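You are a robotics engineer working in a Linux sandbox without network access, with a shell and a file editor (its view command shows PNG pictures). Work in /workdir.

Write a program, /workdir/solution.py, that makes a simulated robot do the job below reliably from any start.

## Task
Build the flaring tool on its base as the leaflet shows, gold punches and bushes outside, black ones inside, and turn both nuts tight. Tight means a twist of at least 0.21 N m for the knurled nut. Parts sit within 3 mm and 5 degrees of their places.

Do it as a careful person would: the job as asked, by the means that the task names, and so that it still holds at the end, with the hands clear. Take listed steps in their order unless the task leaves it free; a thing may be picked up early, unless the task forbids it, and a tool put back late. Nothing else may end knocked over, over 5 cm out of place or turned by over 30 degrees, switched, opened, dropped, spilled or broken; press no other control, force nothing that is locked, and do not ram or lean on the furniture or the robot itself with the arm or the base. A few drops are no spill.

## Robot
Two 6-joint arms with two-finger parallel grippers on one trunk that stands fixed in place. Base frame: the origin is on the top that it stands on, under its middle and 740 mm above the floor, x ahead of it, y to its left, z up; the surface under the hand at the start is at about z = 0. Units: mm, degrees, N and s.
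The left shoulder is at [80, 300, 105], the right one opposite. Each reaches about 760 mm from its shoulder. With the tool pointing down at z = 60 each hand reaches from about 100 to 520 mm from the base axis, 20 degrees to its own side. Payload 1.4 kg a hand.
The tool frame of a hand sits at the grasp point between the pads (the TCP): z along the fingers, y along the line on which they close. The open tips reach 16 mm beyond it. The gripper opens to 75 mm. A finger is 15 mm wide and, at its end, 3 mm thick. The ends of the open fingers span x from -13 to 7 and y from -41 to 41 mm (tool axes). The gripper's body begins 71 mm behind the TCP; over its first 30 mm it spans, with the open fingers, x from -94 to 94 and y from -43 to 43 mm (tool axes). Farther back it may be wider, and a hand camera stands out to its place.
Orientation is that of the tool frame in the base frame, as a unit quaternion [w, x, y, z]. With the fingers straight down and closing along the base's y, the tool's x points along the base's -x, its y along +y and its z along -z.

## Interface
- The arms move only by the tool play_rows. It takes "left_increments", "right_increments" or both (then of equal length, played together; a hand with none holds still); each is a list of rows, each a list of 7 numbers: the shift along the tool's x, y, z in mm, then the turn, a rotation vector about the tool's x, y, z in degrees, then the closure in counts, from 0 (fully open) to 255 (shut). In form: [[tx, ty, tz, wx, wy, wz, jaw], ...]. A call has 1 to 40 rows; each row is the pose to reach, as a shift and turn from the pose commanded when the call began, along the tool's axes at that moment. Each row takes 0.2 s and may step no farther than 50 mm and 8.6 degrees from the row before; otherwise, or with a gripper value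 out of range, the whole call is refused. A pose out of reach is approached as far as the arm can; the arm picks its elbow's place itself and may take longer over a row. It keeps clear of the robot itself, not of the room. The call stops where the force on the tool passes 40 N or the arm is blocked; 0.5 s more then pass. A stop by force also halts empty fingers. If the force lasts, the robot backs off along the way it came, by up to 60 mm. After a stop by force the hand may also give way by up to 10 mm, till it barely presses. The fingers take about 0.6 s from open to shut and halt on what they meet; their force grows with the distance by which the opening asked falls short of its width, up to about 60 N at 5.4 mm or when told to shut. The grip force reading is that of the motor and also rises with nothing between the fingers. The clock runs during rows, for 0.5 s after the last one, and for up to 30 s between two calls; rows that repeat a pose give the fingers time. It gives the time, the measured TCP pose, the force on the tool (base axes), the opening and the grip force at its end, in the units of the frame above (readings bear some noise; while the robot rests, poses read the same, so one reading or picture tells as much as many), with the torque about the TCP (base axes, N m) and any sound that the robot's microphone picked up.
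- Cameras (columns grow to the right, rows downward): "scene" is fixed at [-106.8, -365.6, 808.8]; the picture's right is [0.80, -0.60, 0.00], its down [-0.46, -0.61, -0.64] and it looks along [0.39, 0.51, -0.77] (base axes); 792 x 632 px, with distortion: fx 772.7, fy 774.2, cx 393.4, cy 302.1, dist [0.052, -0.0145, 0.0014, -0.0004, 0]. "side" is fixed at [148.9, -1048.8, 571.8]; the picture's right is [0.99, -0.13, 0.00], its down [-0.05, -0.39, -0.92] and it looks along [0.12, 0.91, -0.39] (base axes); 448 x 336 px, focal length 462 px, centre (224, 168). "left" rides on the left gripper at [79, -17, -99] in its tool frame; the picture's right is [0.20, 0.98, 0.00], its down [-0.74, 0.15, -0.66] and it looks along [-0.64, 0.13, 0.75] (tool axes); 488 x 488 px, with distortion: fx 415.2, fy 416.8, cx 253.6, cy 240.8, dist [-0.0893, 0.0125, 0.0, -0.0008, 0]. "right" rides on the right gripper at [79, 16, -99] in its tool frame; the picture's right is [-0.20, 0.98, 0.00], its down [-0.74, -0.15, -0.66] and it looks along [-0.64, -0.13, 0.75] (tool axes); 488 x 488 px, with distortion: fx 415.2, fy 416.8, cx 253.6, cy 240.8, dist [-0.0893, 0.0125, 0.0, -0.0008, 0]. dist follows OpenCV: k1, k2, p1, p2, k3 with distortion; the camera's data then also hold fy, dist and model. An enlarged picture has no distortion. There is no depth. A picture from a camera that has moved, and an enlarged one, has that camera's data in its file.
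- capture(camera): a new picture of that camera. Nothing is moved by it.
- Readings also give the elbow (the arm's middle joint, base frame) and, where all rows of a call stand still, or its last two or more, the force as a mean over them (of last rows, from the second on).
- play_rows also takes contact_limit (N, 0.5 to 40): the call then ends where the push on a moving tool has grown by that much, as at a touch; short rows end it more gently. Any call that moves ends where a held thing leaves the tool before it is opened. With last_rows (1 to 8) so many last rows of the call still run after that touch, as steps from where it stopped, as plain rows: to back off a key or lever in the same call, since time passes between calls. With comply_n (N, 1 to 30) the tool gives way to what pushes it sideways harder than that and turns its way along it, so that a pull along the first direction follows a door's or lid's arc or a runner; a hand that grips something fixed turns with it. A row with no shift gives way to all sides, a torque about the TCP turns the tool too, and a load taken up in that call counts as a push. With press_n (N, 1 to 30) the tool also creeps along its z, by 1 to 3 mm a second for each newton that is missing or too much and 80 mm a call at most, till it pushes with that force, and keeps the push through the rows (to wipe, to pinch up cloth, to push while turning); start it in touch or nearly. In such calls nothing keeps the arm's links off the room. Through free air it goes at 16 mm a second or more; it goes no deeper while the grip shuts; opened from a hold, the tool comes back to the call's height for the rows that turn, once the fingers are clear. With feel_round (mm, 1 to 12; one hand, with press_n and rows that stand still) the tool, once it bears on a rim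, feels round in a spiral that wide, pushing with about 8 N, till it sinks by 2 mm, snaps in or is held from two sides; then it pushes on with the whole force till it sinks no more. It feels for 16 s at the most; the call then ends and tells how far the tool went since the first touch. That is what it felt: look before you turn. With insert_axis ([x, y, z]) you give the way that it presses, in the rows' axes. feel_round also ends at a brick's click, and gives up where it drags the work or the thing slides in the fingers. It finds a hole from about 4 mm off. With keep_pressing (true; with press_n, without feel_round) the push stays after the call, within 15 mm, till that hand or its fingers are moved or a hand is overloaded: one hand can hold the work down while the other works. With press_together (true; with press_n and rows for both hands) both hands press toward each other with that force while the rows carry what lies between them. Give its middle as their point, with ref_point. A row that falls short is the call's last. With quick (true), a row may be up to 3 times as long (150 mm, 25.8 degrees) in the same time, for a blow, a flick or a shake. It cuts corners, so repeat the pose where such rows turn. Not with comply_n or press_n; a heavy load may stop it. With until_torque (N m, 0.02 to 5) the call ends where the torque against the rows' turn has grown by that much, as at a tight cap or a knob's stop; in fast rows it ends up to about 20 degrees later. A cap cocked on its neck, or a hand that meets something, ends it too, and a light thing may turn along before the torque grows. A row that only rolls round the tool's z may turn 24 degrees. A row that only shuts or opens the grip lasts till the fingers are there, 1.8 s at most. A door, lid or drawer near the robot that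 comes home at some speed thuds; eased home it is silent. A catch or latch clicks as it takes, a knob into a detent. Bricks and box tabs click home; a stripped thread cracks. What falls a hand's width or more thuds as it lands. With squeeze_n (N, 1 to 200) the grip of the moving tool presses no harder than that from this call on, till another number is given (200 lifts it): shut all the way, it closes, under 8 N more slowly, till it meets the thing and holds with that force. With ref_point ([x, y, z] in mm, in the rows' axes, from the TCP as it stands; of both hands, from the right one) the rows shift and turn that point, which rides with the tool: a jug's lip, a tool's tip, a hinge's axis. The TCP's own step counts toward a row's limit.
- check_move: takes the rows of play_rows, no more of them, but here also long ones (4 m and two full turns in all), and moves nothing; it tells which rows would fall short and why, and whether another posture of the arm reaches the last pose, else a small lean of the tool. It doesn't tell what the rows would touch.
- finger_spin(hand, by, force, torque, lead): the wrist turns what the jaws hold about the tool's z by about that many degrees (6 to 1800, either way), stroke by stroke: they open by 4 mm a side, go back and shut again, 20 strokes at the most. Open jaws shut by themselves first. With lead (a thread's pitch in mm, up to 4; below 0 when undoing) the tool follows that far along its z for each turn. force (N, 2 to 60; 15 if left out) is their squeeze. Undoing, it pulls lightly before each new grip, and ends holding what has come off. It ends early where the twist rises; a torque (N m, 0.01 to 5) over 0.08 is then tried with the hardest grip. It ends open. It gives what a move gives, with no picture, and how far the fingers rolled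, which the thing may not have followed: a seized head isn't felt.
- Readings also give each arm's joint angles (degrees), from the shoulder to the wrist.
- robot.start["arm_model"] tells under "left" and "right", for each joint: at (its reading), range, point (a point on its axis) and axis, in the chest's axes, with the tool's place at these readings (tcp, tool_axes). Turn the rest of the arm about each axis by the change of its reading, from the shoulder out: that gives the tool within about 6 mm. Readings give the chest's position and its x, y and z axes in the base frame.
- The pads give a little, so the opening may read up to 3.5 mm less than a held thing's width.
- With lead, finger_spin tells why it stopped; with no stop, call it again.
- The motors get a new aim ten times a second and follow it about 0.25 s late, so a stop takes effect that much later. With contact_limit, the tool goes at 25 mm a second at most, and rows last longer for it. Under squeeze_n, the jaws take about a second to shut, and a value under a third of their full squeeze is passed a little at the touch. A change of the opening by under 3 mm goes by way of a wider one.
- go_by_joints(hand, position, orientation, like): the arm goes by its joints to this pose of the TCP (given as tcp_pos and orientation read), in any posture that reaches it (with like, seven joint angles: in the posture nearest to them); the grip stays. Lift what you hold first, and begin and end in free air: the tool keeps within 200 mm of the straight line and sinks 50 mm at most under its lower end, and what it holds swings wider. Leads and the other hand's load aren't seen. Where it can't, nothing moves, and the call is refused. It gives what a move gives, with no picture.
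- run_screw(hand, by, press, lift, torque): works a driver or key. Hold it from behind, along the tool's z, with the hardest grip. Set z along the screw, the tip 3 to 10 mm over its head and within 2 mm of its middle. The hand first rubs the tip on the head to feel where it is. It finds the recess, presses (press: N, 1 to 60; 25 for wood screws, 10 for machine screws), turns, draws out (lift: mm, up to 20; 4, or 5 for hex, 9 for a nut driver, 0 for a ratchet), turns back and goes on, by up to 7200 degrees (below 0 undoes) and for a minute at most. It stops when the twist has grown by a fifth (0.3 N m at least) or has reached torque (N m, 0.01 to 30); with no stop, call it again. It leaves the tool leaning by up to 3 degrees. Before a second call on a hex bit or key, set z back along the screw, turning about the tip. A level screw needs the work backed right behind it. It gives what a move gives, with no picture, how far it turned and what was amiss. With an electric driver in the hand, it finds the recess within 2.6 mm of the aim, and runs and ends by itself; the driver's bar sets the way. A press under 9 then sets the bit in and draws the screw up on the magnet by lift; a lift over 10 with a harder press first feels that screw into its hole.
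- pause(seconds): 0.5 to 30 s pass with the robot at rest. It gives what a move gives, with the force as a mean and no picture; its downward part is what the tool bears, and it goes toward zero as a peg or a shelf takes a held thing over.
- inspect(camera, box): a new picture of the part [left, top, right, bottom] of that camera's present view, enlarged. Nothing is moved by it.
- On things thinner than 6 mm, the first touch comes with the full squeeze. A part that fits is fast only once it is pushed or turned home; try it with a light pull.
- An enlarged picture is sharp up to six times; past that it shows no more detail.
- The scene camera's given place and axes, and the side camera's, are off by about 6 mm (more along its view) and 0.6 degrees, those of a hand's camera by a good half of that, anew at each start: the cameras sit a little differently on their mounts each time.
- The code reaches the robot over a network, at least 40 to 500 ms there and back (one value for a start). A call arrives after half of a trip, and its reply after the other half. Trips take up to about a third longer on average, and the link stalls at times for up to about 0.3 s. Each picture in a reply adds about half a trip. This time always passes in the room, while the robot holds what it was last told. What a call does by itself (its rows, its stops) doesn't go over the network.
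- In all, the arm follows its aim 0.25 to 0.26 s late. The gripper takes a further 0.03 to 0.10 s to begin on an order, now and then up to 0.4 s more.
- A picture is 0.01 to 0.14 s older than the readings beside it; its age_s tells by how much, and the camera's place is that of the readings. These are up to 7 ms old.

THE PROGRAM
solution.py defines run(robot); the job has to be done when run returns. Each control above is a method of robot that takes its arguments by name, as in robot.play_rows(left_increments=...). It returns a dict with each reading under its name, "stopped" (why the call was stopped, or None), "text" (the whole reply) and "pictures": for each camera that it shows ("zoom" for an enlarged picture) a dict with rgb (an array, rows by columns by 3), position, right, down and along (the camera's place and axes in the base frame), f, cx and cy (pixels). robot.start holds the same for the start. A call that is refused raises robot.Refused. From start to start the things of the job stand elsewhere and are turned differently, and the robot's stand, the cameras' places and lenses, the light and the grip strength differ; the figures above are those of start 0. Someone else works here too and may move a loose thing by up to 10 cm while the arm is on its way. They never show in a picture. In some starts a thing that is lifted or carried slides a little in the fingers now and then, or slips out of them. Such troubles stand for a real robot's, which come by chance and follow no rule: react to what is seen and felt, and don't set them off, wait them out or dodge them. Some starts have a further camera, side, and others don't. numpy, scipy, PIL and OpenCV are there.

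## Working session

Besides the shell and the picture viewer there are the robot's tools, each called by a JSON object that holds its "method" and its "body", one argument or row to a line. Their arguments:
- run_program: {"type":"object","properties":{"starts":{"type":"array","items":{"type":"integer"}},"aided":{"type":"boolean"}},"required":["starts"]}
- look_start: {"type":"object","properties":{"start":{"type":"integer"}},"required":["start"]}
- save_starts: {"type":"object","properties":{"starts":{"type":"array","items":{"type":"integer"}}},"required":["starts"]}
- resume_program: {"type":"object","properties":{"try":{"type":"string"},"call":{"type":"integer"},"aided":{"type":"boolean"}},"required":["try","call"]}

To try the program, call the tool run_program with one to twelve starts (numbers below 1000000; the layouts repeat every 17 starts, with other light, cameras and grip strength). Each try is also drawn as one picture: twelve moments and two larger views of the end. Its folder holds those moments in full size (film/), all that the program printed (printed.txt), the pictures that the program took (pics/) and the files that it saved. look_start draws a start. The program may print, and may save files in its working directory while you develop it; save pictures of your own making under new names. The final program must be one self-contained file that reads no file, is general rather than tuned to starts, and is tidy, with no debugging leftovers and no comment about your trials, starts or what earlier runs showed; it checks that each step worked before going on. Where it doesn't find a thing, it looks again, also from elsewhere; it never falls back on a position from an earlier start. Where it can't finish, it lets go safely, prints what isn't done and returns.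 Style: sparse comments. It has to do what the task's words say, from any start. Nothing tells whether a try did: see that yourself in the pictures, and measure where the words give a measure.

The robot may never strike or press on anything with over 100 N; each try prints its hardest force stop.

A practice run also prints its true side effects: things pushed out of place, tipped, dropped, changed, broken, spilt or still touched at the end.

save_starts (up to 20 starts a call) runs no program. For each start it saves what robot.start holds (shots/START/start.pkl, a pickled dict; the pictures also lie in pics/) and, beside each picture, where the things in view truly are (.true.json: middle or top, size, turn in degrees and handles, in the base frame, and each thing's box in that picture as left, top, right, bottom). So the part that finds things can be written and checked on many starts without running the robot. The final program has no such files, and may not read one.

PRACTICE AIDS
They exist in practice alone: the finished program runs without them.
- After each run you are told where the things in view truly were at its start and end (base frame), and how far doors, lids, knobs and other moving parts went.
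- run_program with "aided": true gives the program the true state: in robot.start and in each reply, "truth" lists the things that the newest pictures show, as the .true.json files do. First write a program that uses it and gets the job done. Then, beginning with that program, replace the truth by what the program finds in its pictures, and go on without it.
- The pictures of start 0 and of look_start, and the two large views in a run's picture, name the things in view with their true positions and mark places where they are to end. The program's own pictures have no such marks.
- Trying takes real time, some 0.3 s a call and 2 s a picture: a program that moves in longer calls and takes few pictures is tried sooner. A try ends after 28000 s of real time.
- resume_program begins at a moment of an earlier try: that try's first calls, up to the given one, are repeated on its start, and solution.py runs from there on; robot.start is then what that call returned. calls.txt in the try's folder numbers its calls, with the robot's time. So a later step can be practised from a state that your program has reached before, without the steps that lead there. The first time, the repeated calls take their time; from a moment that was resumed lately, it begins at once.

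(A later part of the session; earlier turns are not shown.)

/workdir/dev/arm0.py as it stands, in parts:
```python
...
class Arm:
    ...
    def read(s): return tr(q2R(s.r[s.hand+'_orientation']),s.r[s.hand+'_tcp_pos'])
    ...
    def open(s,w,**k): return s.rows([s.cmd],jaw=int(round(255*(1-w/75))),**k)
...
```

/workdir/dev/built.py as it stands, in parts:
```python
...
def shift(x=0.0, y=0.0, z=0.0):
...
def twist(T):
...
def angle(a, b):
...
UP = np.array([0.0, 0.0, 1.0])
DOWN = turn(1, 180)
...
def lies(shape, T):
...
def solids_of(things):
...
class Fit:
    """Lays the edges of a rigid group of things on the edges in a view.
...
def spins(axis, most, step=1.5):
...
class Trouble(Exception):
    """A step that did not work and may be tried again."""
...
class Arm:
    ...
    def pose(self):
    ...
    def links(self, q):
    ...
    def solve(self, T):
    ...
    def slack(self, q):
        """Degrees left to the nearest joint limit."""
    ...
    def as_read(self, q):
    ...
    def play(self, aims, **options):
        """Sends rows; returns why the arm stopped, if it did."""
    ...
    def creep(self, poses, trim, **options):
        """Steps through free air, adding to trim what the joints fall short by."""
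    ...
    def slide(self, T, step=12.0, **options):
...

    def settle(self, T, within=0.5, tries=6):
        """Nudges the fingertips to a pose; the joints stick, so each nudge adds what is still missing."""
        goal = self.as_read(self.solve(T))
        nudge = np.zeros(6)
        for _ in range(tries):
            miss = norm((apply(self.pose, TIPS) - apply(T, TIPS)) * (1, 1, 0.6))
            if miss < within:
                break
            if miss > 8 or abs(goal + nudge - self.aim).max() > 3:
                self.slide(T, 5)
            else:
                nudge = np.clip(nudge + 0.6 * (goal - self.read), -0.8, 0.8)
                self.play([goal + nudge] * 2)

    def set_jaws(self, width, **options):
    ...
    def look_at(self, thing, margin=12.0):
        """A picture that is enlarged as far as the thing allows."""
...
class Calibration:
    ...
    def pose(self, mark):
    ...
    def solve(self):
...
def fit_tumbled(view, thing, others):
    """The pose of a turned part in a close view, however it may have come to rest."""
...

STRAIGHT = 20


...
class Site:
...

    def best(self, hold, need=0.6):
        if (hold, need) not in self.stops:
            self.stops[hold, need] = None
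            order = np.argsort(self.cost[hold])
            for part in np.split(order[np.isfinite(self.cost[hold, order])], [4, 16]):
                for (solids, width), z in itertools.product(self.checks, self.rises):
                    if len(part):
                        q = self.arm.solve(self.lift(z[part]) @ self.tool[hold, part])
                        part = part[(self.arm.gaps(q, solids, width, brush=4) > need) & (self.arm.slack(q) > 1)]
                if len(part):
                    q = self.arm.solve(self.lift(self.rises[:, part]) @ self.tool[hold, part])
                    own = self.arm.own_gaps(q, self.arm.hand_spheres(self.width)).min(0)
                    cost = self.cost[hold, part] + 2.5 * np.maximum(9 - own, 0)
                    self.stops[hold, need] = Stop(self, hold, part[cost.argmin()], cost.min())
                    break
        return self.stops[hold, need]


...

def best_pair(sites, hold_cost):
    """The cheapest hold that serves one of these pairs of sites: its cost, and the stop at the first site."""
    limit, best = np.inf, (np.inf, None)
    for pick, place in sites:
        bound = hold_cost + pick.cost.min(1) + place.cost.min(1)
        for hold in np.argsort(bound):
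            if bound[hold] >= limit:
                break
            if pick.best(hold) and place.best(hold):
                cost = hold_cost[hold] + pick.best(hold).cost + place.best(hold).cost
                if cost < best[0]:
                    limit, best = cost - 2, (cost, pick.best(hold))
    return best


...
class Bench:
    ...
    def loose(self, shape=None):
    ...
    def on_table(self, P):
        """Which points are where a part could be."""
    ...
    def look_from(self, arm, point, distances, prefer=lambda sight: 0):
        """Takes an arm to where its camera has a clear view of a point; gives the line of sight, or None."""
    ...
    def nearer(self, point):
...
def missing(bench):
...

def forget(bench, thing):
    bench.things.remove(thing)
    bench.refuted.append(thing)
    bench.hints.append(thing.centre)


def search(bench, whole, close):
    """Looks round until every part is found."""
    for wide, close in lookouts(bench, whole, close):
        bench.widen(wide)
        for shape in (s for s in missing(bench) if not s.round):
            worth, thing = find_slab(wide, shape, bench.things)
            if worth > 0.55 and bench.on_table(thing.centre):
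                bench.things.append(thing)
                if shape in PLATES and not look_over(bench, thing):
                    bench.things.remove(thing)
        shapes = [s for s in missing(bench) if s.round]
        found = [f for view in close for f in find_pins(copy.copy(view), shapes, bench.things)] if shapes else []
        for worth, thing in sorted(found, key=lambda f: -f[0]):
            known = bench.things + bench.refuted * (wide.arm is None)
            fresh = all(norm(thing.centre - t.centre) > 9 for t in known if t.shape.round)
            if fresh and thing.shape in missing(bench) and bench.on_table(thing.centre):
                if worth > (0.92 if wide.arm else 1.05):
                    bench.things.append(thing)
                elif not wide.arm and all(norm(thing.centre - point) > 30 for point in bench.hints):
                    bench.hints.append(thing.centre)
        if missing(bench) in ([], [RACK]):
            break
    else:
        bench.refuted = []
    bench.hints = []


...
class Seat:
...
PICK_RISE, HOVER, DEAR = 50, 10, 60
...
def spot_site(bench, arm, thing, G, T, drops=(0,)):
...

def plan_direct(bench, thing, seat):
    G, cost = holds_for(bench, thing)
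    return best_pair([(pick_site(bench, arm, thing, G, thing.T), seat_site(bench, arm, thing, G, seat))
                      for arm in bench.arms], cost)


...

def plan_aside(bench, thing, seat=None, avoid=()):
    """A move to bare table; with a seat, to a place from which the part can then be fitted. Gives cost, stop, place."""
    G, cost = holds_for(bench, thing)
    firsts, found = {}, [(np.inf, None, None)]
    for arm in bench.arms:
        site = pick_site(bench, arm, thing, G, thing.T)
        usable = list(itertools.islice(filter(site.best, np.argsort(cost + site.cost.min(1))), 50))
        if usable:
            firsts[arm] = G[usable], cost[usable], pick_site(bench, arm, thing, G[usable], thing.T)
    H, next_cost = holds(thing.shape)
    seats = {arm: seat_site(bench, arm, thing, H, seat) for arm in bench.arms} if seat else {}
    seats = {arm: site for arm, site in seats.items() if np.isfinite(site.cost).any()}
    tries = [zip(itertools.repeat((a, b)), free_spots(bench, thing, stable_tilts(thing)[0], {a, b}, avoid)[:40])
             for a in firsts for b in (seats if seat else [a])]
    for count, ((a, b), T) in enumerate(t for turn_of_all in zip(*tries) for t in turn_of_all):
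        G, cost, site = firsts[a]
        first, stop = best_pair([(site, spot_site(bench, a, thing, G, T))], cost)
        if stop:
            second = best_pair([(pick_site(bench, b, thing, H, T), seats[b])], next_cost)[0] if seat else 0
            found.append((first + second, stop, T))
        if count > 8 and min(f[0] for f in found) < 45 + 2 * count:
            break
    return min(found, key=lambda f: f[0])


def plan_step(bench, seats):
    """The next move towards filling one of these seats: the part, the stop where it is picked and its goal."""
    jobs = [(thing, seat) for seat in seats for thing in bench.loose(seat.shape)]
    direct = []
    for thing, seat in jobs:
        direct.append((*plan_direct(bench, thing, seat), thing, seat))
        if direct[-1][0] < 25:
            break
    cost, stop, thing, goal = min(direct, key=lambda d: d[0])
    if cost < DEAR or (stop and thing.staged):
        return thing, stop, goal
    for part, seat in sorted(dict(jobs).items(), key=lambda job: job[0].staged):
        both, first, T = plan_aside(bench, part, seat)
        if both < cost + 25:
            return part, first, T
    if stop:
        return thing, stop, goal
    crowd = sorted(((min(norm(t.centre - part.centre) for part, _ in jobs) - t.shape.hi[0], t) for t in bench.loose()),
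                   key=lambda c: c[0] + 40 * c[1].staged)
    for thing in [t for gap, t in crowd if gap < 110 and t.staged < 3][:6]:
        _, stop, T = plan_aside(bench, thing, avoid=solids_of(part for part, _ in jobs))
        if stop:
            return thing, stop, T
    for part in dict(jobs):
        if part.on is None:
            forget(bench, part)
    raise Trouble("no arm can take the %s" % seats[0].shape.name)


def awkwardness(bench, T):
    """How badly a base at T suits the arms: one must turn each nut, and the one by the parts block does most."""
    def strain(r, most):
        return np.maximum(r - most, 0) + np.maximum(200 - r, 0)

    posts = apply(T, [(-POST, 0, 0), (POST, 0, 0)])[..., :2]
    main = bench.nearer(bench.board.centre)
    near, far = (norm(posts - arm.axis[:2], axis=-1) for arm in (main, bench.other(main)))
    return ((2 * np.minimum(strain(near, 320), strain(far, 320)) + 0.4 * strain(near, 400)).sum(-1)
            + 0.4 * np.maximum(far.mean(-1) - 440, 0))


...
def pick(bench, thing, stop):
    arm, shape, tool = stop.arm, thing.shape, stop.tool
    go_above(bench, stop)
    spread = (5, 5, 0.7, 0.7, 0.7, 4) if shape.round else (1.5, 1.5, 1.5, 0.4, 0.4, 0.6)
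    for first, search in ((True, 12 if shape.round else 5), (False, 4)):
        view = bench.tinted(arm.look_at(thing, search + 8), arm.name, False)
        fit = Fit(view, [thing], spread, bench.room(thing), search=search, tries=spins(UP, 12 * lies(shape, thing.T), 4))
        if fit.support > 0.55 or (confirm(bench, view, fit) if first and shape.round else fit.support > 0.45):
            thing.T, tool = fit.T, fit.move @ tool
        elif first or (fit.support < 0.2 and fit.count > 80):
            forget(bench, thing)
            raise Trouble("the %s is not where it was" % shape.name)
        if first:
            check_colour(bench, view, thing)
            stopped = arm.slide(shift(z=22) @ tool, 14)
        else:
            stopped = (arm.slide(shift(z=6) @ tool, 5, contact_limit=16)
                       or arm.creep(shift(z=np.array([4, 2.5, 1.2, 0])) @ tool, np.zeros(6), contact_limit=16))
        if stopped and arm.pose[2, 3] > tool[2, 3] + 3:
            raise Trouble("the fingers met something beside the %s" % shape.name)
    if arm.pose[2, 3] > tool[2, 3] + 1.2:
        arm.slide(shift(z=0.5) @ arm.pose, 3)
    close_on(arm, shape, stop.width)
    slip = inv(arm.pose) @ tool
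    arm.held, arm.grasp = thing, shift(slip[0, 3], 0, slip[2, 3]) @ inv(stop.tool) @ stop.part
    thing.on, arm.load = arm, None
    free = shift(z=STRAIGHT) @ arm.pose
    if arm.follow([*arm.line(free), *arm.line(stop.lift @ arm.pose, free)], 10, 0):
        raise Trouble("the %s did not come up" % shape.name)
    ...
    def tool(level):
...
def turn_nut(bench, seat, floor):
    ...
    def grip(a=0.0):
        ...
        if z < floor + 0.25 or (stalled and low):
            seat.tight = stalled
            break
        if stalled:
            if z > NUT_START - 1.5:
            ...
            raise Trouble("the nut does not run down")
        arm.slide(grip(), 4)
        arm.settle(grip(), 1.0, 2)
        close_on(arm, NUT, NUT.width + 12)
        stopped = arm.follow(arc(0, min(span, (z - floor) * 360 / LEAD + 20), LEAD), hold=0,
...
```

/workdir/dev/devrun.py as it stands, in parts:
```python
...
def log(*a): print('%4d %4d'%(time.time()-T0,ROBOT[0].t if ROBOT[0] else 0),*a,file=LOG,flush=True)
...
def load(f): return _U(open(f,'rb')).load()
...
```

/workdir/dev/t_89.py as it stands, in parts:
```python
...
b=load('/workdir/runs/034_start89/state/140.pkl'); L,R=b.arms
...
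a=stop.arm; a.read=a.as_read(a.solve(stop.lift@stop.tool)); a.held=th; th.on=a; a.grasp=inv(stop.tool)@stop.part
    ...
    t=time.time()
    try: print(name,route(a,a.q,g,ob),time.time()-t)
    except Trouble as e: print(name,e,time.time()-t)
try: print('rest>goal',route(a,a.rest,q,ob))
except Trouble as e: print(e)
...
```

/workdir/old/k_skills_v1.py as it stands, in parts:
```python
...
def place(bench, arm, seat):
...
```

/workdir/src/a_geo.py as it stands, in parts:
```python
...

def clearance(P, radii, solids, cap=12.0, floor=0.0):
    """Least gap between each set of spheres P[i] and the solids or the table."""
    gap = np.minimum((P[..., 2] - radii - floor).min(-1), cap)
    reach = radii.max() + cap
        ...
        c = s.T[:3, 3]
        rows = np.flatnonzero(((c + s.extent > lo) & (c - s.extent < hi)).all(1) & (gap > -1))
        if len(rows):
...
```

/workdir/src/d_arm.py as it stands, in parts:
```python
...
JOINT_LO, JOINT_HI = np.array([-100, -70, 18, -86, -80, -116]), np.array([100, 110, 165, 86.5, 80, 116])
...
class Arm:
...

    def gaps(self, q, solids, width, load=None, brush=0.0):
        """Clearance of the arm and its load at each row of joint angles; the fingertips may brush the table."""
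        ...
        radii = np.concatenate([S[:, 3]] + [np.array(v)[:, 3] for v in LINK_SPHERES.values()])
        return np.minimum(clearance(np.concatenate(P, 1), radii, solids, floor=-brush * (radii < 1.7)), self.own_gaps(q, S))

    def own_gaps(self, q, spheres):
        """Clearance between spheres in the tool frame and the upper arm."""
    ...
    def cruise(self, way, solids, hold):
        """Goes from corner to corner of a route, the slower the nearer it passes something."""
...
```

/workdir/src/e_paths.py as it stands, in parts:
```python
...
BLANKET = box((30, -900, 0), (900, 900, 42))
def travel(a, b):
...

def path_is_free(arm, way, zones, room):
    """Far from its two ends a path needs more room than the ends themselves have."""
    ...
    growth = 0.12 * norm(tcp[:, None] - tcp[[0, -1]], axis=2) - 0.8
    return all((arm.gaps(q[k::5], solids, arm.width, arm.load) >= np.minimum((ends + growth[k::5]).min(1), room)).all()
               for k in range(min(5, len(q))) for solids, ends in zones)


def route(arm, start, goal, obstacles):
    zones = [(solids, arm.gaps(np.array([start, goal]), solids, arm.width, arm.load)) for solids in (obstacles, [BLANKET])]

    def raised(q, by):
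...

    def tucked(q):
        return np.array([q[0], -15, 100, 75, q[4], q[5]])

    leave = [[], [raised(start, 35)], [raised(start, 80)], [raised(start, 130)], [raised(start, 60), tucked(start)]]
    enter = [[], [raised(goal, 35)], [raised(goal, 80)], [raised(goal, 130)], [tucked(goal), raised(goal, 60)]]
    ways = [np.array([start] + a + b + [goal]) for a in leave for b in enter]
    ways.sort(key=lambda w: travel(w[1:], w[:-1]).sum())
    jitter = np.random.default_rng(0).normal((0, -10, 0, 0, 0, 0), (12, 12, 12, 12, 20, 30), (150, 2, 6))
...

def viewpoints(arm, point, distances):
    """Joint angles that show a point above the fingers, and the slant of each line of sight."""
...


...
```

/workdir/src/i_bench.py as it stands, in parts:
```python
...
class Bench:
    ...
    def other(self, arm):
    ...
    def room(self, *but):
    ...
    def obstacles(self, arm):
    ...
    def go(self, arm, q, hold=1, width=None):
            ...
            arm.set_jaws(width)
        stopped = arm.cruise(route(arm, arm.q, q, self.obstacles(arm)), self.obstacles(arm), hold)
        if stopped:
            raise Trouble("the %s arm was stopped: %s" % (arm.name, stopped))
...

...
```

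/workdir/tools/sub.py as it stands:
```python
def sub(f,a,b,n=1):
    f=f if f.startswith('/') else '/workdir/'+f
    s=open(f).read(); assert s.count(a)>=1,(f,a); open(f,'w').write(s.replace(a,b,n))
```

```bash
cd /workdir; grep -n "obstacles\|route(\|cruise(" src/*.py; PYTHONPATH=tools python3 - <<'E'
from sub import sub
sub('src/a_geo.py','''def clearance(P, radii, solids, cap=12.0, floor=0.0):
    """Least gap between each set of spheres P[i] and the solids or the table."""
''','''def clearance(P, radii, solids, cap=12.0, floor=0.0, deepest=-1.0):
    """Least gap between each set of spheres P[i] and the solids or the table; exact between deepest and cap."""
''')
sub('src/a_geo.py','''(gap > -1))''','''(gap > deepest))''')
sub('src/d_arm.py','''    def gaps(self, q, solids, width, load=None, brush=0.0):''','''    def gaps(self, q, solids, width, load=None, brush=0.0, deepest=-1.0):''')
sub('src/d_arm.py','''        return np.minimum(clearance(np.concatenate(P, 1), radii, solids, floor=-brush * (radii < 1.7)), self.own_gaps(q, S))
''','''        gap = clearance(np.concatenate(P, 1), radii, solids, floor=-brush * (radii < 1.7), deepest=deepest)
        return np.minimum(gap, self.own_gaps(q, S))
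''')
sub('src/e_paths.py','''    return all((arm.gaps(q[k::5], solids, arm.width, arm.load) >= np.minimum((ends + growth[k::5]).min(1), room)).all()
               for k in range(min(5, len(q))) for solids, ends in zones)


def route(arm, start, goal, obstacles):
    zones = [(solids, arm.gaps(np.array([start, goal]), solids, arm.width, arm.load)) for solids in (obstacles, [BLANKET])]
''','''    for k, (solids, ends) in itertools.product(range(min(5, len(q))), zones):
        need = np.minimum((ends + growth[k::5]).min(1), room)
        if (arm.gaps(q[k::5], solids, arm.width, arm.load, deepest=need.min()) < need).any():
            return False
    return True


def route(arm, start, goal, groups):
    """Waypoints in joint space that keep clear of each group of solids."""
    zones = [(solids, arm.gaps(np.array([start, goal]), solids, arm.width, arm.load, deepest=-99)) for solids in groups]
''')
sub('src/e_paths.py','''    def tucked(q):
        return np.array([q[0], -15, 100, 75, q[4], q[5]])

    leave = [[], [raised(start, 35)], [raised(start, 80)], [raised(start, 130)], [raised(start, 60), tucked(start)]]
    enter = [[], [raised(goal, 35)], [raised(goal, 80)], [raised(goal, 130)], [tucked(goal), raised(goal, 60)]]
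    ways = [np.array([start] + a + b + [goal]) for a in leave for b in enter]
''','''    def exits(q):
        tucked, swung = np.array([q[0], -15, 100, 75, q[4], q[5]]), q - (0, 14 * (q[1] > 0), 0, 0, 0, 0)
        return [[], [raised(q, 35)], [raised(q, 80)], [raised(q, 130)], [swung], [raised(q, 60), tucked], [swung, tucked]]

    ways = [np.array([start] + a + b[::-1] + [goal]) for a in exits(start) for b in exits(goal)]
''')
sub('src/i_bench.py','''        stopped = arm.cruise(route(arm, arm.q, q, self.obstacles(arm)), self.obstacles(arm), hold)
''','''        way = route(arm, arm.q, q, (self.room(), self.other(arm).solids(30), [BLANKET]))
        stopped = arm.cruise(way, self.obstacles(arm), hold)
''')
sub('dev/t_89.py',"route(a,a.q,g,ob)","route(a,a.q,g,(b.room(),R.solids(30),[BLANKET]))")
sub('dev/t_89.py',"route(a,a.rest,q,ob)","route(a,a.rest,q,(b.room(),R.solids(30),[BLANKET]))")
E
cd dev; python3 t_89.py | head -20
```

```text
src/d_arm.py:251:    def cruise(self, way, solids, hold):
src/e_paths.py:24:def route(arm, start, goal, obstacles):
src/e_paths.py:25:    zones = [(solids, arm.gaps(np.array([start, goal]), solids, arm.width, arm.load)) for solids in (obstacles, [BLANKET])]
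src/i_bench.py:31:    def obstacles(self, arm):
src/i_bench.py:38:        return self.obstacles(arm) + [BLANKET]
src/i_bench.py:53:            arm.rise_clear(self.obstacles(arm), np.linspace(arm.width, width, 4), 2)
src/i_bench.py:55:        stopped = arm.cruise(route(arm, arm.q, q, self.obstacles(arm)), self.obstacles(arm), hold)
[ 183.7 -260.4   13.8] [ 184.9 -262.1    7.1  -16.7   -5.2   38.4]
left 9.225985894081626 [ 0.  -0.  10.5 -9.6 39.9  3.5] <k_moves.Seat object at 0x7f335d05efd0>
start [-70.4  61.9  26.9  69.2  36.2  66.1] goal [-75.2  12.9 108.2  26.9 -26.5 -51.5]
ends [-22.3   9.5] [9.1 9.2]
goal [[-70.4  61.9  26.9  69.2  36.2  66.1]
 [-56.   59.6  33.6  23.9  41.4  65.4]
 [-76.9  -4.7 108.9  31.8 -31.8 -65.4]
 [-75.2  12.9 108.2  26.9 -26.5 -51.5]] 1.7241456508636475
rest [[-70.4  61.9  26.9  69.2  36.2  66.1]
 [-66.6  47.6  24.   67.9  20.1  98.5]
 [ 38.5 -44.  104.8  69.9  -0.2 -44.6]
 [ 42.  -35.  115.   76.    0.    0. ]] 1.348574161529541
rest>goal [[ 42.  -35.  115.   76.    0.    0. ]
 [-75.2  -1.1 108.2  26.9 -26.5 -51.5]
 [-75.2  12.9 108.2  26.9 -26.5 -51.5]]
0 [-70.4  61.9  26.9  69.2  36.2  66.1] 8.6 [array([-22.3]), array([-22.3]), array([0.9]), array([12.]), array([9.1])]
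0 [-75.2  12.9 108.2  26.9 -26.5 -51.5] 25.8 [array([9.5]), array([12.]), array([11.]), array([12.]), array([9.2])]
10 [-70.4  67.3  13.7  77.   36.2  66.1] -4.6 [array([-22.3]), array([-22.3]), array([1.3]), array([12.]), array([12.])]
10 [-75.1  12.3 106.6  29.1 -26.5 -51.4] 25.8 [array([11.]), array([12.]), array([11.]), array([12.]), array([12.])]
20 [-70.4  66.3  13.7  78.   36.2  66.2] -4.6 [array([-22.6]), array([-22.6]), array([0.1]), array([12.]), array([12.])]
```

```bash
cd /workdir; python3 - <<'E'
s=open('src/e_paths.py').read(); i=s.index('def path_is_free'); j=s.index('def viewpoints')
open('src/e_paths.py','w').write(s[:i]+'''def exits(arm, q, detours):
    """Short ways out of a pose: up, folded in, and some at random."""
    def raised(by):
        up = arm.solve(shift(z=by) @ arm.links(q)[-1])
        return up if arm.slack(up) > 0 else np.clip(up, JOINT_LO + arm.errors[:6], JOINT_HI + arm.errors[:6] - 2)

    tucked, swung = np.array([q[0], -15, 100, 75, q[4], q[5]]), q - (0, 14 * (q[1] > 0), 0, 0, 0, 0)
    jitter = np.random.default_rng(0).normal((0, -10, 0, 0, 0, 0), (12, 12, 12, 12, 20, 30), (detours, 6))
    vias = [[], [raised(35)], [raised(80)], [raised(130)], [swung], [raised(60), tucked], [swung, tucked]]
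    return [[q, *via] for via in vias + list(np.clip(q + jitter, JOINT_LO + 6, JOINT_HI - 6)[:, None])]


def route(arm, start, goal, groups):
    """Waypoints in joint space that keep clear of each group of solids, the more so the farther from both ends."""
    ends = np.array([start, goal])
    zones = [(solids, arm.gaps(ends, solids, arm.width, arm.load, deepest=-99)) for solids in groups]

    def is_free(a, b):
        q = np.linspace(a, b, int(travel(a, b) / 1.2) + 2)
        growth = 0.12 * norm(arm.links(q)[-1][:, None, :3, 3] - arm.links(ends)[-1][:, :3, 3], axis=2) - 0.8
        for k, (solids, gaps) in itertools.product(range(min(5, len(q))), zones):
            need = np.minimum((gaps + growth[k::5]).min(1), room)
            if (arm.gaps(q[k::5], solids, arm.width, arm.load, deepest=need.min()) < need).any():
                return False
        return True

    for room, detours in ((11, 0), (7, 40), (3, 80), (0, 200)):
        if is_free(start, goal):
            return ends
        leave, enter = ([way for way in exits(arm, q, detours) if all(map(is_free, way, way[1:]))] for q in ends)
        pairs = sorted(itertools.product(leave, enter), key=lambda p: travel(p[0][-1], p[1][-1]) + sum(
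            travel(a, b) for way in p for a, b in zip(way, way[1:])))
        for out, back in pairs[:50] + pairs[50::len(pairs) // 100 + 1]:
            if is_free(out[-1], back[-1]):
                return np.array(out + back[::-1])
    raise Trouble("no free path for the %s arm" % arm.name)


'''+s[j:])
E
cd dev; python3 t_89.py | head -20
```

```text
[ 183.7 -260.4   13.8] [ 184.9 -262.1    7.1  -16.7   -5.2   38.4]
left 9.225985894081626 [ 0.  -0.  10.5 -9.6 39.9  3.5] <k_moves.Seat object at 0x7f3fea866fd0>
start [-70.4  61.9  26.9  69.2  36.2  66.1] goal [-75.2  12.9 108.2  26.9 -26.5 -51.5]
ends [-22.3   9.5] [9.1 9.2]
goal [[-70.4  61.9  26.9  69.2  36.2  66.1]
 [-66.6  47.6  24.   67.9  20.1  98.5]
 [-75.   10.3  92.9  44.7 -26.5 -51.3]
 [-75.2  12.9 108.2  26.9 -26.5 -51.5]] 1.4285542964935303
rest [[-70.4  61.9  26.9  69.2  36.2  66.1]
 [-66.6  47.6  24.   67.9  20.1  98.5]
 [ 42.  -35.  115.   76.    0.    0. ]] 1.4441487789154053
rest>goal [[ 42.  -35.  115.   76.    0.    0. ]
 [-75.2  -1.1 108.2  26.9 -26.5 -51.5]
 [-75.2  12.9 108.2  26.9 -26.5 -51.5]]
0 [-70.4  61.9  26.9  69.2  36.2  66.1] 8.6 [array([-22.3]), array([-22.3]), array([0.9]), array([12.]), array([9.1])]
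0 [-75.2  12.9 108.2  26.9 -26.5 -51.5] 25.8 [array([9.5]), array([12.]), array([11.]), array([12.]), array([9.2])]
10 [-70.4  67.3  13.7  77.   36.2  66.1] -4.6 [array([-22.3]), array([-22.3]), array([1.3]), array([12.]), array([12.])]
10 [-75.1  12.3 106.6  29.1 -26.5 -51.4] 25.8 [array([11.]), array([12.]), array([11.]), array([12.]), array([12.])]
20 [-70.4  66.3  13.7  78.   36.2  66.2] -4.6 [array([-22.6]), array([-22.6]), array([0.1]), array([12.]), array([12.])]
20 [-75.1  11.7 104.9  31.3 -26.5 -51.4] 25.9 [array([11.]), array([12.]), array([11.]), array([12.]), array([12.])]
```

```bash
cd /workdir; PYTHONPATH=tools python3 - <<'E'
from sub import sub
sub('src/h_plan.py','''def best_pair(sites, hold_cost):
''','''def best_pair(sites, hold_cost, need):
''')
sub('src/h_plan.py','''            if pick.best(hold) and place.best(hold):
                cost = hold_cost[hold] + pick.best(hold).cost + place.best(hold).cost
                if cost < best[0]:
                    limit, best = cost - 2, (cost, pick.best(hold))
''','''            first = pick.best(hold, need)
            second = first and place.best(hold, need)
            if second and hold_cost[hold] + first.cost + second.cost < best[0]:
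                best = hold_cost[hold] + first.cost + second.cost, first
                limit = best[0] - 2
''')
sub('src/h_plan.py','''    def best(self, hold, need=0.6):
''','''    def best(self, hold, need=CLEAR):
        """The cheapest stop with this hold that leaves the needed clearance, or None."""
''')
sub('src/h_plan.py','''STRAIGHT = 20
''','''STRAIGHT, CLEAR = 20, 0.6
''')
sub('src/k_moves.py','''def plan_direct(bench, thing, seat):
''','''def plan_direct(bench, thing, seat, need):
''')
sub('src/k_moves.py','''                      for arm in bench.arms], cost)
''','''                      for arm in bench.arms], cost, need)
''')
sub('src/k_moves.py','''def plan_aside(bench, thing, seat=None, avoid=()):''','''def plan_aside(bench, thing, seat=None, avoid=(), need=CLEAR):''')
sub('src/k_moves.py','''        usable = list(itertools.islice(filter(site.best, np.argsort(cost + site.cost.min(1))), 50))
''','''        usable = list(itertools.islice((h for h in np.argsort(cost + site.cost.min(1)) if site.best(h, need)), 50))
''')
sub('src/k_moves.py','''spot_site(bench, a, thing, G, T))], cost)''','''spot_site(bench, a, thing, G, T))], cost, need)''')
sub('src/k_moves.py','''seats[b])], next_cost)[0]''','''seats[b])], next_cost, need)[0]''')
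s=open('src/k_moves.py').read(); i=s.index('def plan_step'); j=s.index('def awkwardness')
open('src/k_moves.py','w').write(s[:i]+'''def plan_fetch(bench, jobs, need):
    """Takes a part to its seat, by way of the table if that is much easier."""
    direct = []
    for thing, seat in jobs:
        direct.append((*plan_direct(bench, thing, seat, need), thing, seat))
        if direct[-1][0] < 25:
            break
    cost, stop, thing, goal = min(direct, key=lambda d: d[0])
    if cost >= DEAR and not (stop and thing.staged):
        for part, seat in sorted(dict(jobs).items(), key=lambda job: job[0].staged):
            both, first, T = plan_aside(bench, part, seat, need=need)
            if both < cost + 25:
                return part, first, T
    return stop and (thing, stop, goal)


def plan_room(bench, parts):
    """Moves a neighbour of these parts away."""
    gaps = {t: min(norm(t.centre - part.centre) for part in parts) - t.shape.hi[0] for t in bench.loose() if t.staged < 3}
    for thing in sorted((t for t in gaps if gaps[t] < 110), key=lambda t: gaps[t] + 40 * t.staged)[:6]:
        _, stop, T = plan_aside(bench, thing, avoid=solids_of(parts))
        if stop:
            return thing, stop, T
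    return None


def plan_step(bench, seats):
    """The next move towards filling one of these seats: the part, the stop where it is picked and its goal."""
    jobs = [(thing, seat) for seat in seats for thing in bench.loose(seat.shape)]
    move = (plan_fetch(bench, jobs, CLEAR) or plan_fetch(bench, jobs, 0) or plan_room(bench, list(dict(jobs)))
            or plan_fetch(bench, jobs, -0.8))
    if not move:
        for part in dict(jobs):
            if part.on is None:
                forget(bench, part)
        raise Trouble("no arm can take the %s" % seats[0].shape.name)
    return move


'''+s[j:])
# nut: line up before going down
sub('src/l_skills.py','''        arm.slide(grip(), 4)
        arm.settle(grip(), 1.0, 2)
''','''        if len(history) == 1:
            arm.slide(shift(z=15) @ grip(), 4)
        arm.slide(grip(), 4)
        arm.settle(grip(), np.zeros(6), 1.0, 2)
''')
# creep, then settle
sub('src/d_arm.py','''    def settle(self, T, within=0.5, tries=6):
        """Nudges the fingertips to a pose; the joints stick, so each nudge adds what is still missing."""
        goal = self.as_read(self.solve(T))
        nudge = np.zeros(6)
''','''    def settle(self, T, trim, within, tries):
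        """Nudges the fingertips to a pose; the joints stick, so each nudge adds what is still missing."""
        goal = self.as_read(self.solve(T))
''')
sub('src/d_arm.py','''            if miss > 8 or abs(goal + nudge - self.aim).max() > 3:
                self.slide(T, 5)
            else:
                nudge = np.clip(nudge + 0.6 * (goal - self.read), -0.8, 0.8)
                self.play([goal + nudge] * 2)
''','''            if miss > 8 or abs(goal + trim - self.aim).max() > 3:
                self.slide(T, 5)
            else:
                trim = np.clip(trim + 0.6 * (goal - self.read), -1.1, 1.1)
                self.play([goal + trim] * 2)
''')
sub('src/l_skills.py','''            stopped = (arm.slide(shift(z=6) @ tool, 5, contact_limit=16)
                       or arm.creep(shift(z=np.array([4, 2.5, 1.2, 0])) @ tool, np.zeros(6), contact_limit=16))
        if stopped and arm.pose[2, 3] > tool[2, 3] + 3:
            raise Trouble("the fingers met something beside the %s" % shape.name)
''','''            stopped = (arm.slide(shift(z=5) @ tool, 5, contact_limit=16)
                       or arm.creep(shift(z=np.array([3, 1.5, 0])) @ tool, trim, contact_limit=16))
        if arm.pose[2, 3] > tool[2, 3] + (3 if stopped else 40 if first else 7):
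            raise Trouble("the fingers met something beside the %s" % shape.name)
    log('  crept', twist(inv(tool) @ arm.pose), trim)
    arm.settle(tool, trim, 0.8, 3)
''')
sub('src/l_skills.py','''    arm, shape, tool = stop.arm, thing.shape, stop.tool
''','''    arm, shape, tool, trim = stop.arm, thing.shape, stop.tool, np.zeros(6)
''')
# second look
sub('src/j_survey.py','''def forget(bench, thing):
''','''def look_closely(bench, thing, least):
    """Checks a turned part from near by and from the side; tells whether it is there."""
    arm, others = bench.nearer(thing.centre), bench.room(thing)
    if bench.look_from(arm, thing.centre, (180, 220, 260), lambda sight: 5 * abs(angle(sight, UP) - 42)) is None:
        return least < 0.5
    view = arm.look_at(thing, 20)
    fit = Fit(view, [thing], (5, 5, 0.7, 0.7, 0.7, 4), others, search=12, tries=spins(UP, 12 * lies(thing.shape, thing.T), 4))
    if fit.support > least:
        thing.T = fit.T
    return fit.support > least or (least < 0.5 and fit_tumbled(view, thing, others).support > 0.65)


def forget(bench, thing):
''')
sub('src/j_survey.py','''            known = bench.things + bench.refuted * (wide.arm is None)
            fresh = all(norm(thing.centre - t.centre) > 9 for t in known if t.shape.round)
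            if fresh and thing.shape in missing(bench) and bench.on_table(thing.centre):
                if worth > (0.92 if wide.arm else 1.05):
                    bench.things.append(thing)
                elif not wide.arm and all(norm(thing.centre - point) > 30 for point in bench.hints):
                    bench.hints.append(thing.centre)
''','''            known = bench.things + bench.refuted * (wide.arm is None or worth < 0.92)
            fresh = all(norm(thing.centre - t.centre) > 9 for t in known if t.shape.round)
            if fresh and thing.shape in missing(bench) and bench.on_table(thing.centre):
                if worth > (1.12 if wide.arm else 1.05):
                    bench.things.append(thing)
                elif wide.arm:
                    there = look_closely(bench, thing, 0.48 if worth > 0.92 else 0.58)
                    log('  closely', thing.shape.name, thing.centre, round(worth, 2), there)
                    (bench.things if there else bench.refuted).append(thing)
                elif all(norm(thing.centre - point) > 30 for point in bench.hints):
                    bench.hints.append(thing.centre)
''')
E
cat > /tmp/t1.py <<'E'
import sys; sys.path[:0]=['/workdir/dev']
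from benches import *
for f,k in (('034_start100/state/365',2),('034_start95/state/611',6)):
    b=load('/workdir/runs/%s.pkl'%f); t=time.time()
    thing,stop,goal=plan_step(b,[s for s in b.steps[k] if not s.thing]); print(f,thing.shape.name,thing.centre,stop.arm.name,stop.cost,goal if isinstance(goal,Seat) else goal[:3,3],twist(inv(stop.tool)@stop.part@shift(z=thing.shape.grip)@DOWN),time.time()-t)
E
python3 /tmp/t1.py; python3 tools/build.py dev/built.py; grep -h "pin " runs/03[34]*/log.txt | awk '$2>0' | wc -l
```

```text
034_start100/state/365 black bush [157.  296.8  33.5] left 23.75646687422993 [155.  75.   0.] [  0.   0.  13.   0. -25.   0.] 20.530095100402832
034_start95/state/611 black punch [524.4 443.5   5. ] left 17.586540626381428 [255.  -50.    2.4] [  0.   0.  11.   0. -80.  -0.] 11.704993486404419
2412 lines; long: [257, 1635, 1887, 2381]
unused: []
twice: []
328
```

```bash
cd /workdir; ls; wc -l src/*.py; ls runs | tail -12; nproc
```

```text
benches
dev
old
pics
runs
shots
solution.py
src
start0
tools
viz
   141 src/a_geo.py
   137 src/b_shapes.py
   217 src/c_vision.py
   334 src/d_arm.py
    72 src/e_paths.py
    86 src/f_calib.py
   263 src/g_find.py
   103 src/h_plan.py
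   138 src/i_bench.py
   218 src/j_survey.py
   219 src/k_moves.py
   352 src/l_skills.py
   158 src/m_main.py
  2438 total
033_start74
033_start75
033_start77
033_start81
034_start100
034_start85
034_start88
034_start89
034_start90
034_start92
034_start95
034_start98
2
```

```bash
cd /workdir; cat tools/par.sh; cat tools/build.py; cat dev/sol_full.py
```

```text
#!/bin/bash
# par.sh script mode ids... : runs on 2 cores
export OMP_NUM_THREADS=1 OPENBLAS_NUM_THREADS=1; s=$1; m=$2; shift 2; cd /workdir/dev
printf '%s\n' "$@" | xargs -P2 -I{} python3 $s $m {} 2>&1 | sort -n -s -k1,1
"""build.py OUT : joins src/ into one file without the dev lines"""
import glob,re,sys,ast
HEAD='''"""Builds the flaring tool with two arms.

The parts are found by laying their edge models on the pictures. Each arm is first calibrated against the base
and the parts block. Every part is then picked, measured in the fingers, fitted under the hand's camera and
checked in its place; at the end the nuts are turned down in turns until they stop.
"""
'''
out=[HEAD]
for f in sorted(glob.glob('/workdir/src/[a-m]_*.py')):
    lines=[l for l in open(f).read().split('\n') if not re.match(r'from \w+ import \*|\s*(\w+ and )?(log|checkpoint)\(|\s*bench.steps = steps;',l)]
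    out.append('\n'.join(lines).strip('\n')+'\n\n')
s='\n'.join(out).rstrip('\n')+'\n'
tree=ast.parse(s)
assert not re.search(r'(?<![.\w])(log|checkpoint|resumed|open)\(',s)
open(sys.argv[1],'w').write(s)
print(len(s.split('\n')),'lines; long:',[i+1 for i,l in enumerate(s.split('\n')) if len(l)>125])
names=[n.name for n in ast.walk(tree) if isinstance(n,(ast.FunctionDef,ast.ClassDef))]+[t.id for n in tree.body if isinstance(n,ast.Assign) for x in n.targets for t in ast.walk(x) if isinstance(t,ast.Name)]
print('unused:',[n for n in names if len(re.findall(r'\b%s\b'%n,s))<2 and n not in('run',)])
top=[n.name for n in tree.body if isinstance(n,(ast.FunctionDef,ast.ClassDef))]+[t.id for n in tree.body if isinstance(n,ast.Assign) for x in n.targets for t in ast.walk(x) if isinstance(t,ast.Name)]
print('twice:',sorted({n for n in top if top.count(n)>1}))
import symtable,builtins
def walk(t):
    for y in t.get_symbols():
        if y.is_global() and y.is_referenced() and y.get_name() not in known: print('UNDEFINED',y.get_name(),t.get_name())
    for c in t.get_children(): walk(c)
tab=symtable.symtable(s,'x','exec'); known={y.get_name() for y in tab.get_symbols() if y.is_assigned() or y.is_imported() or y.is_namespace()}|set(dir(builtins))
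walk(tab)
import sys,os,shutil; sys.path[:0]=['/workdir/dev','/workdir/src']
from devrun import *
import m_main
RESUME_FROM=None
def run(robot):
    robot=Spy(robot)
    if RESUME_FROM: RESUME[0]='/workdir/runs/%s/state/%d.pkl'%RESUME_FROM; robot.n=RESUME_FROM[1]
    try: m_main.run(robot)
    except Exception as e: log(traceback.format_exc()); print('CRASH',repr(e))
    flush_pics(); log('calls',robot.n)
```

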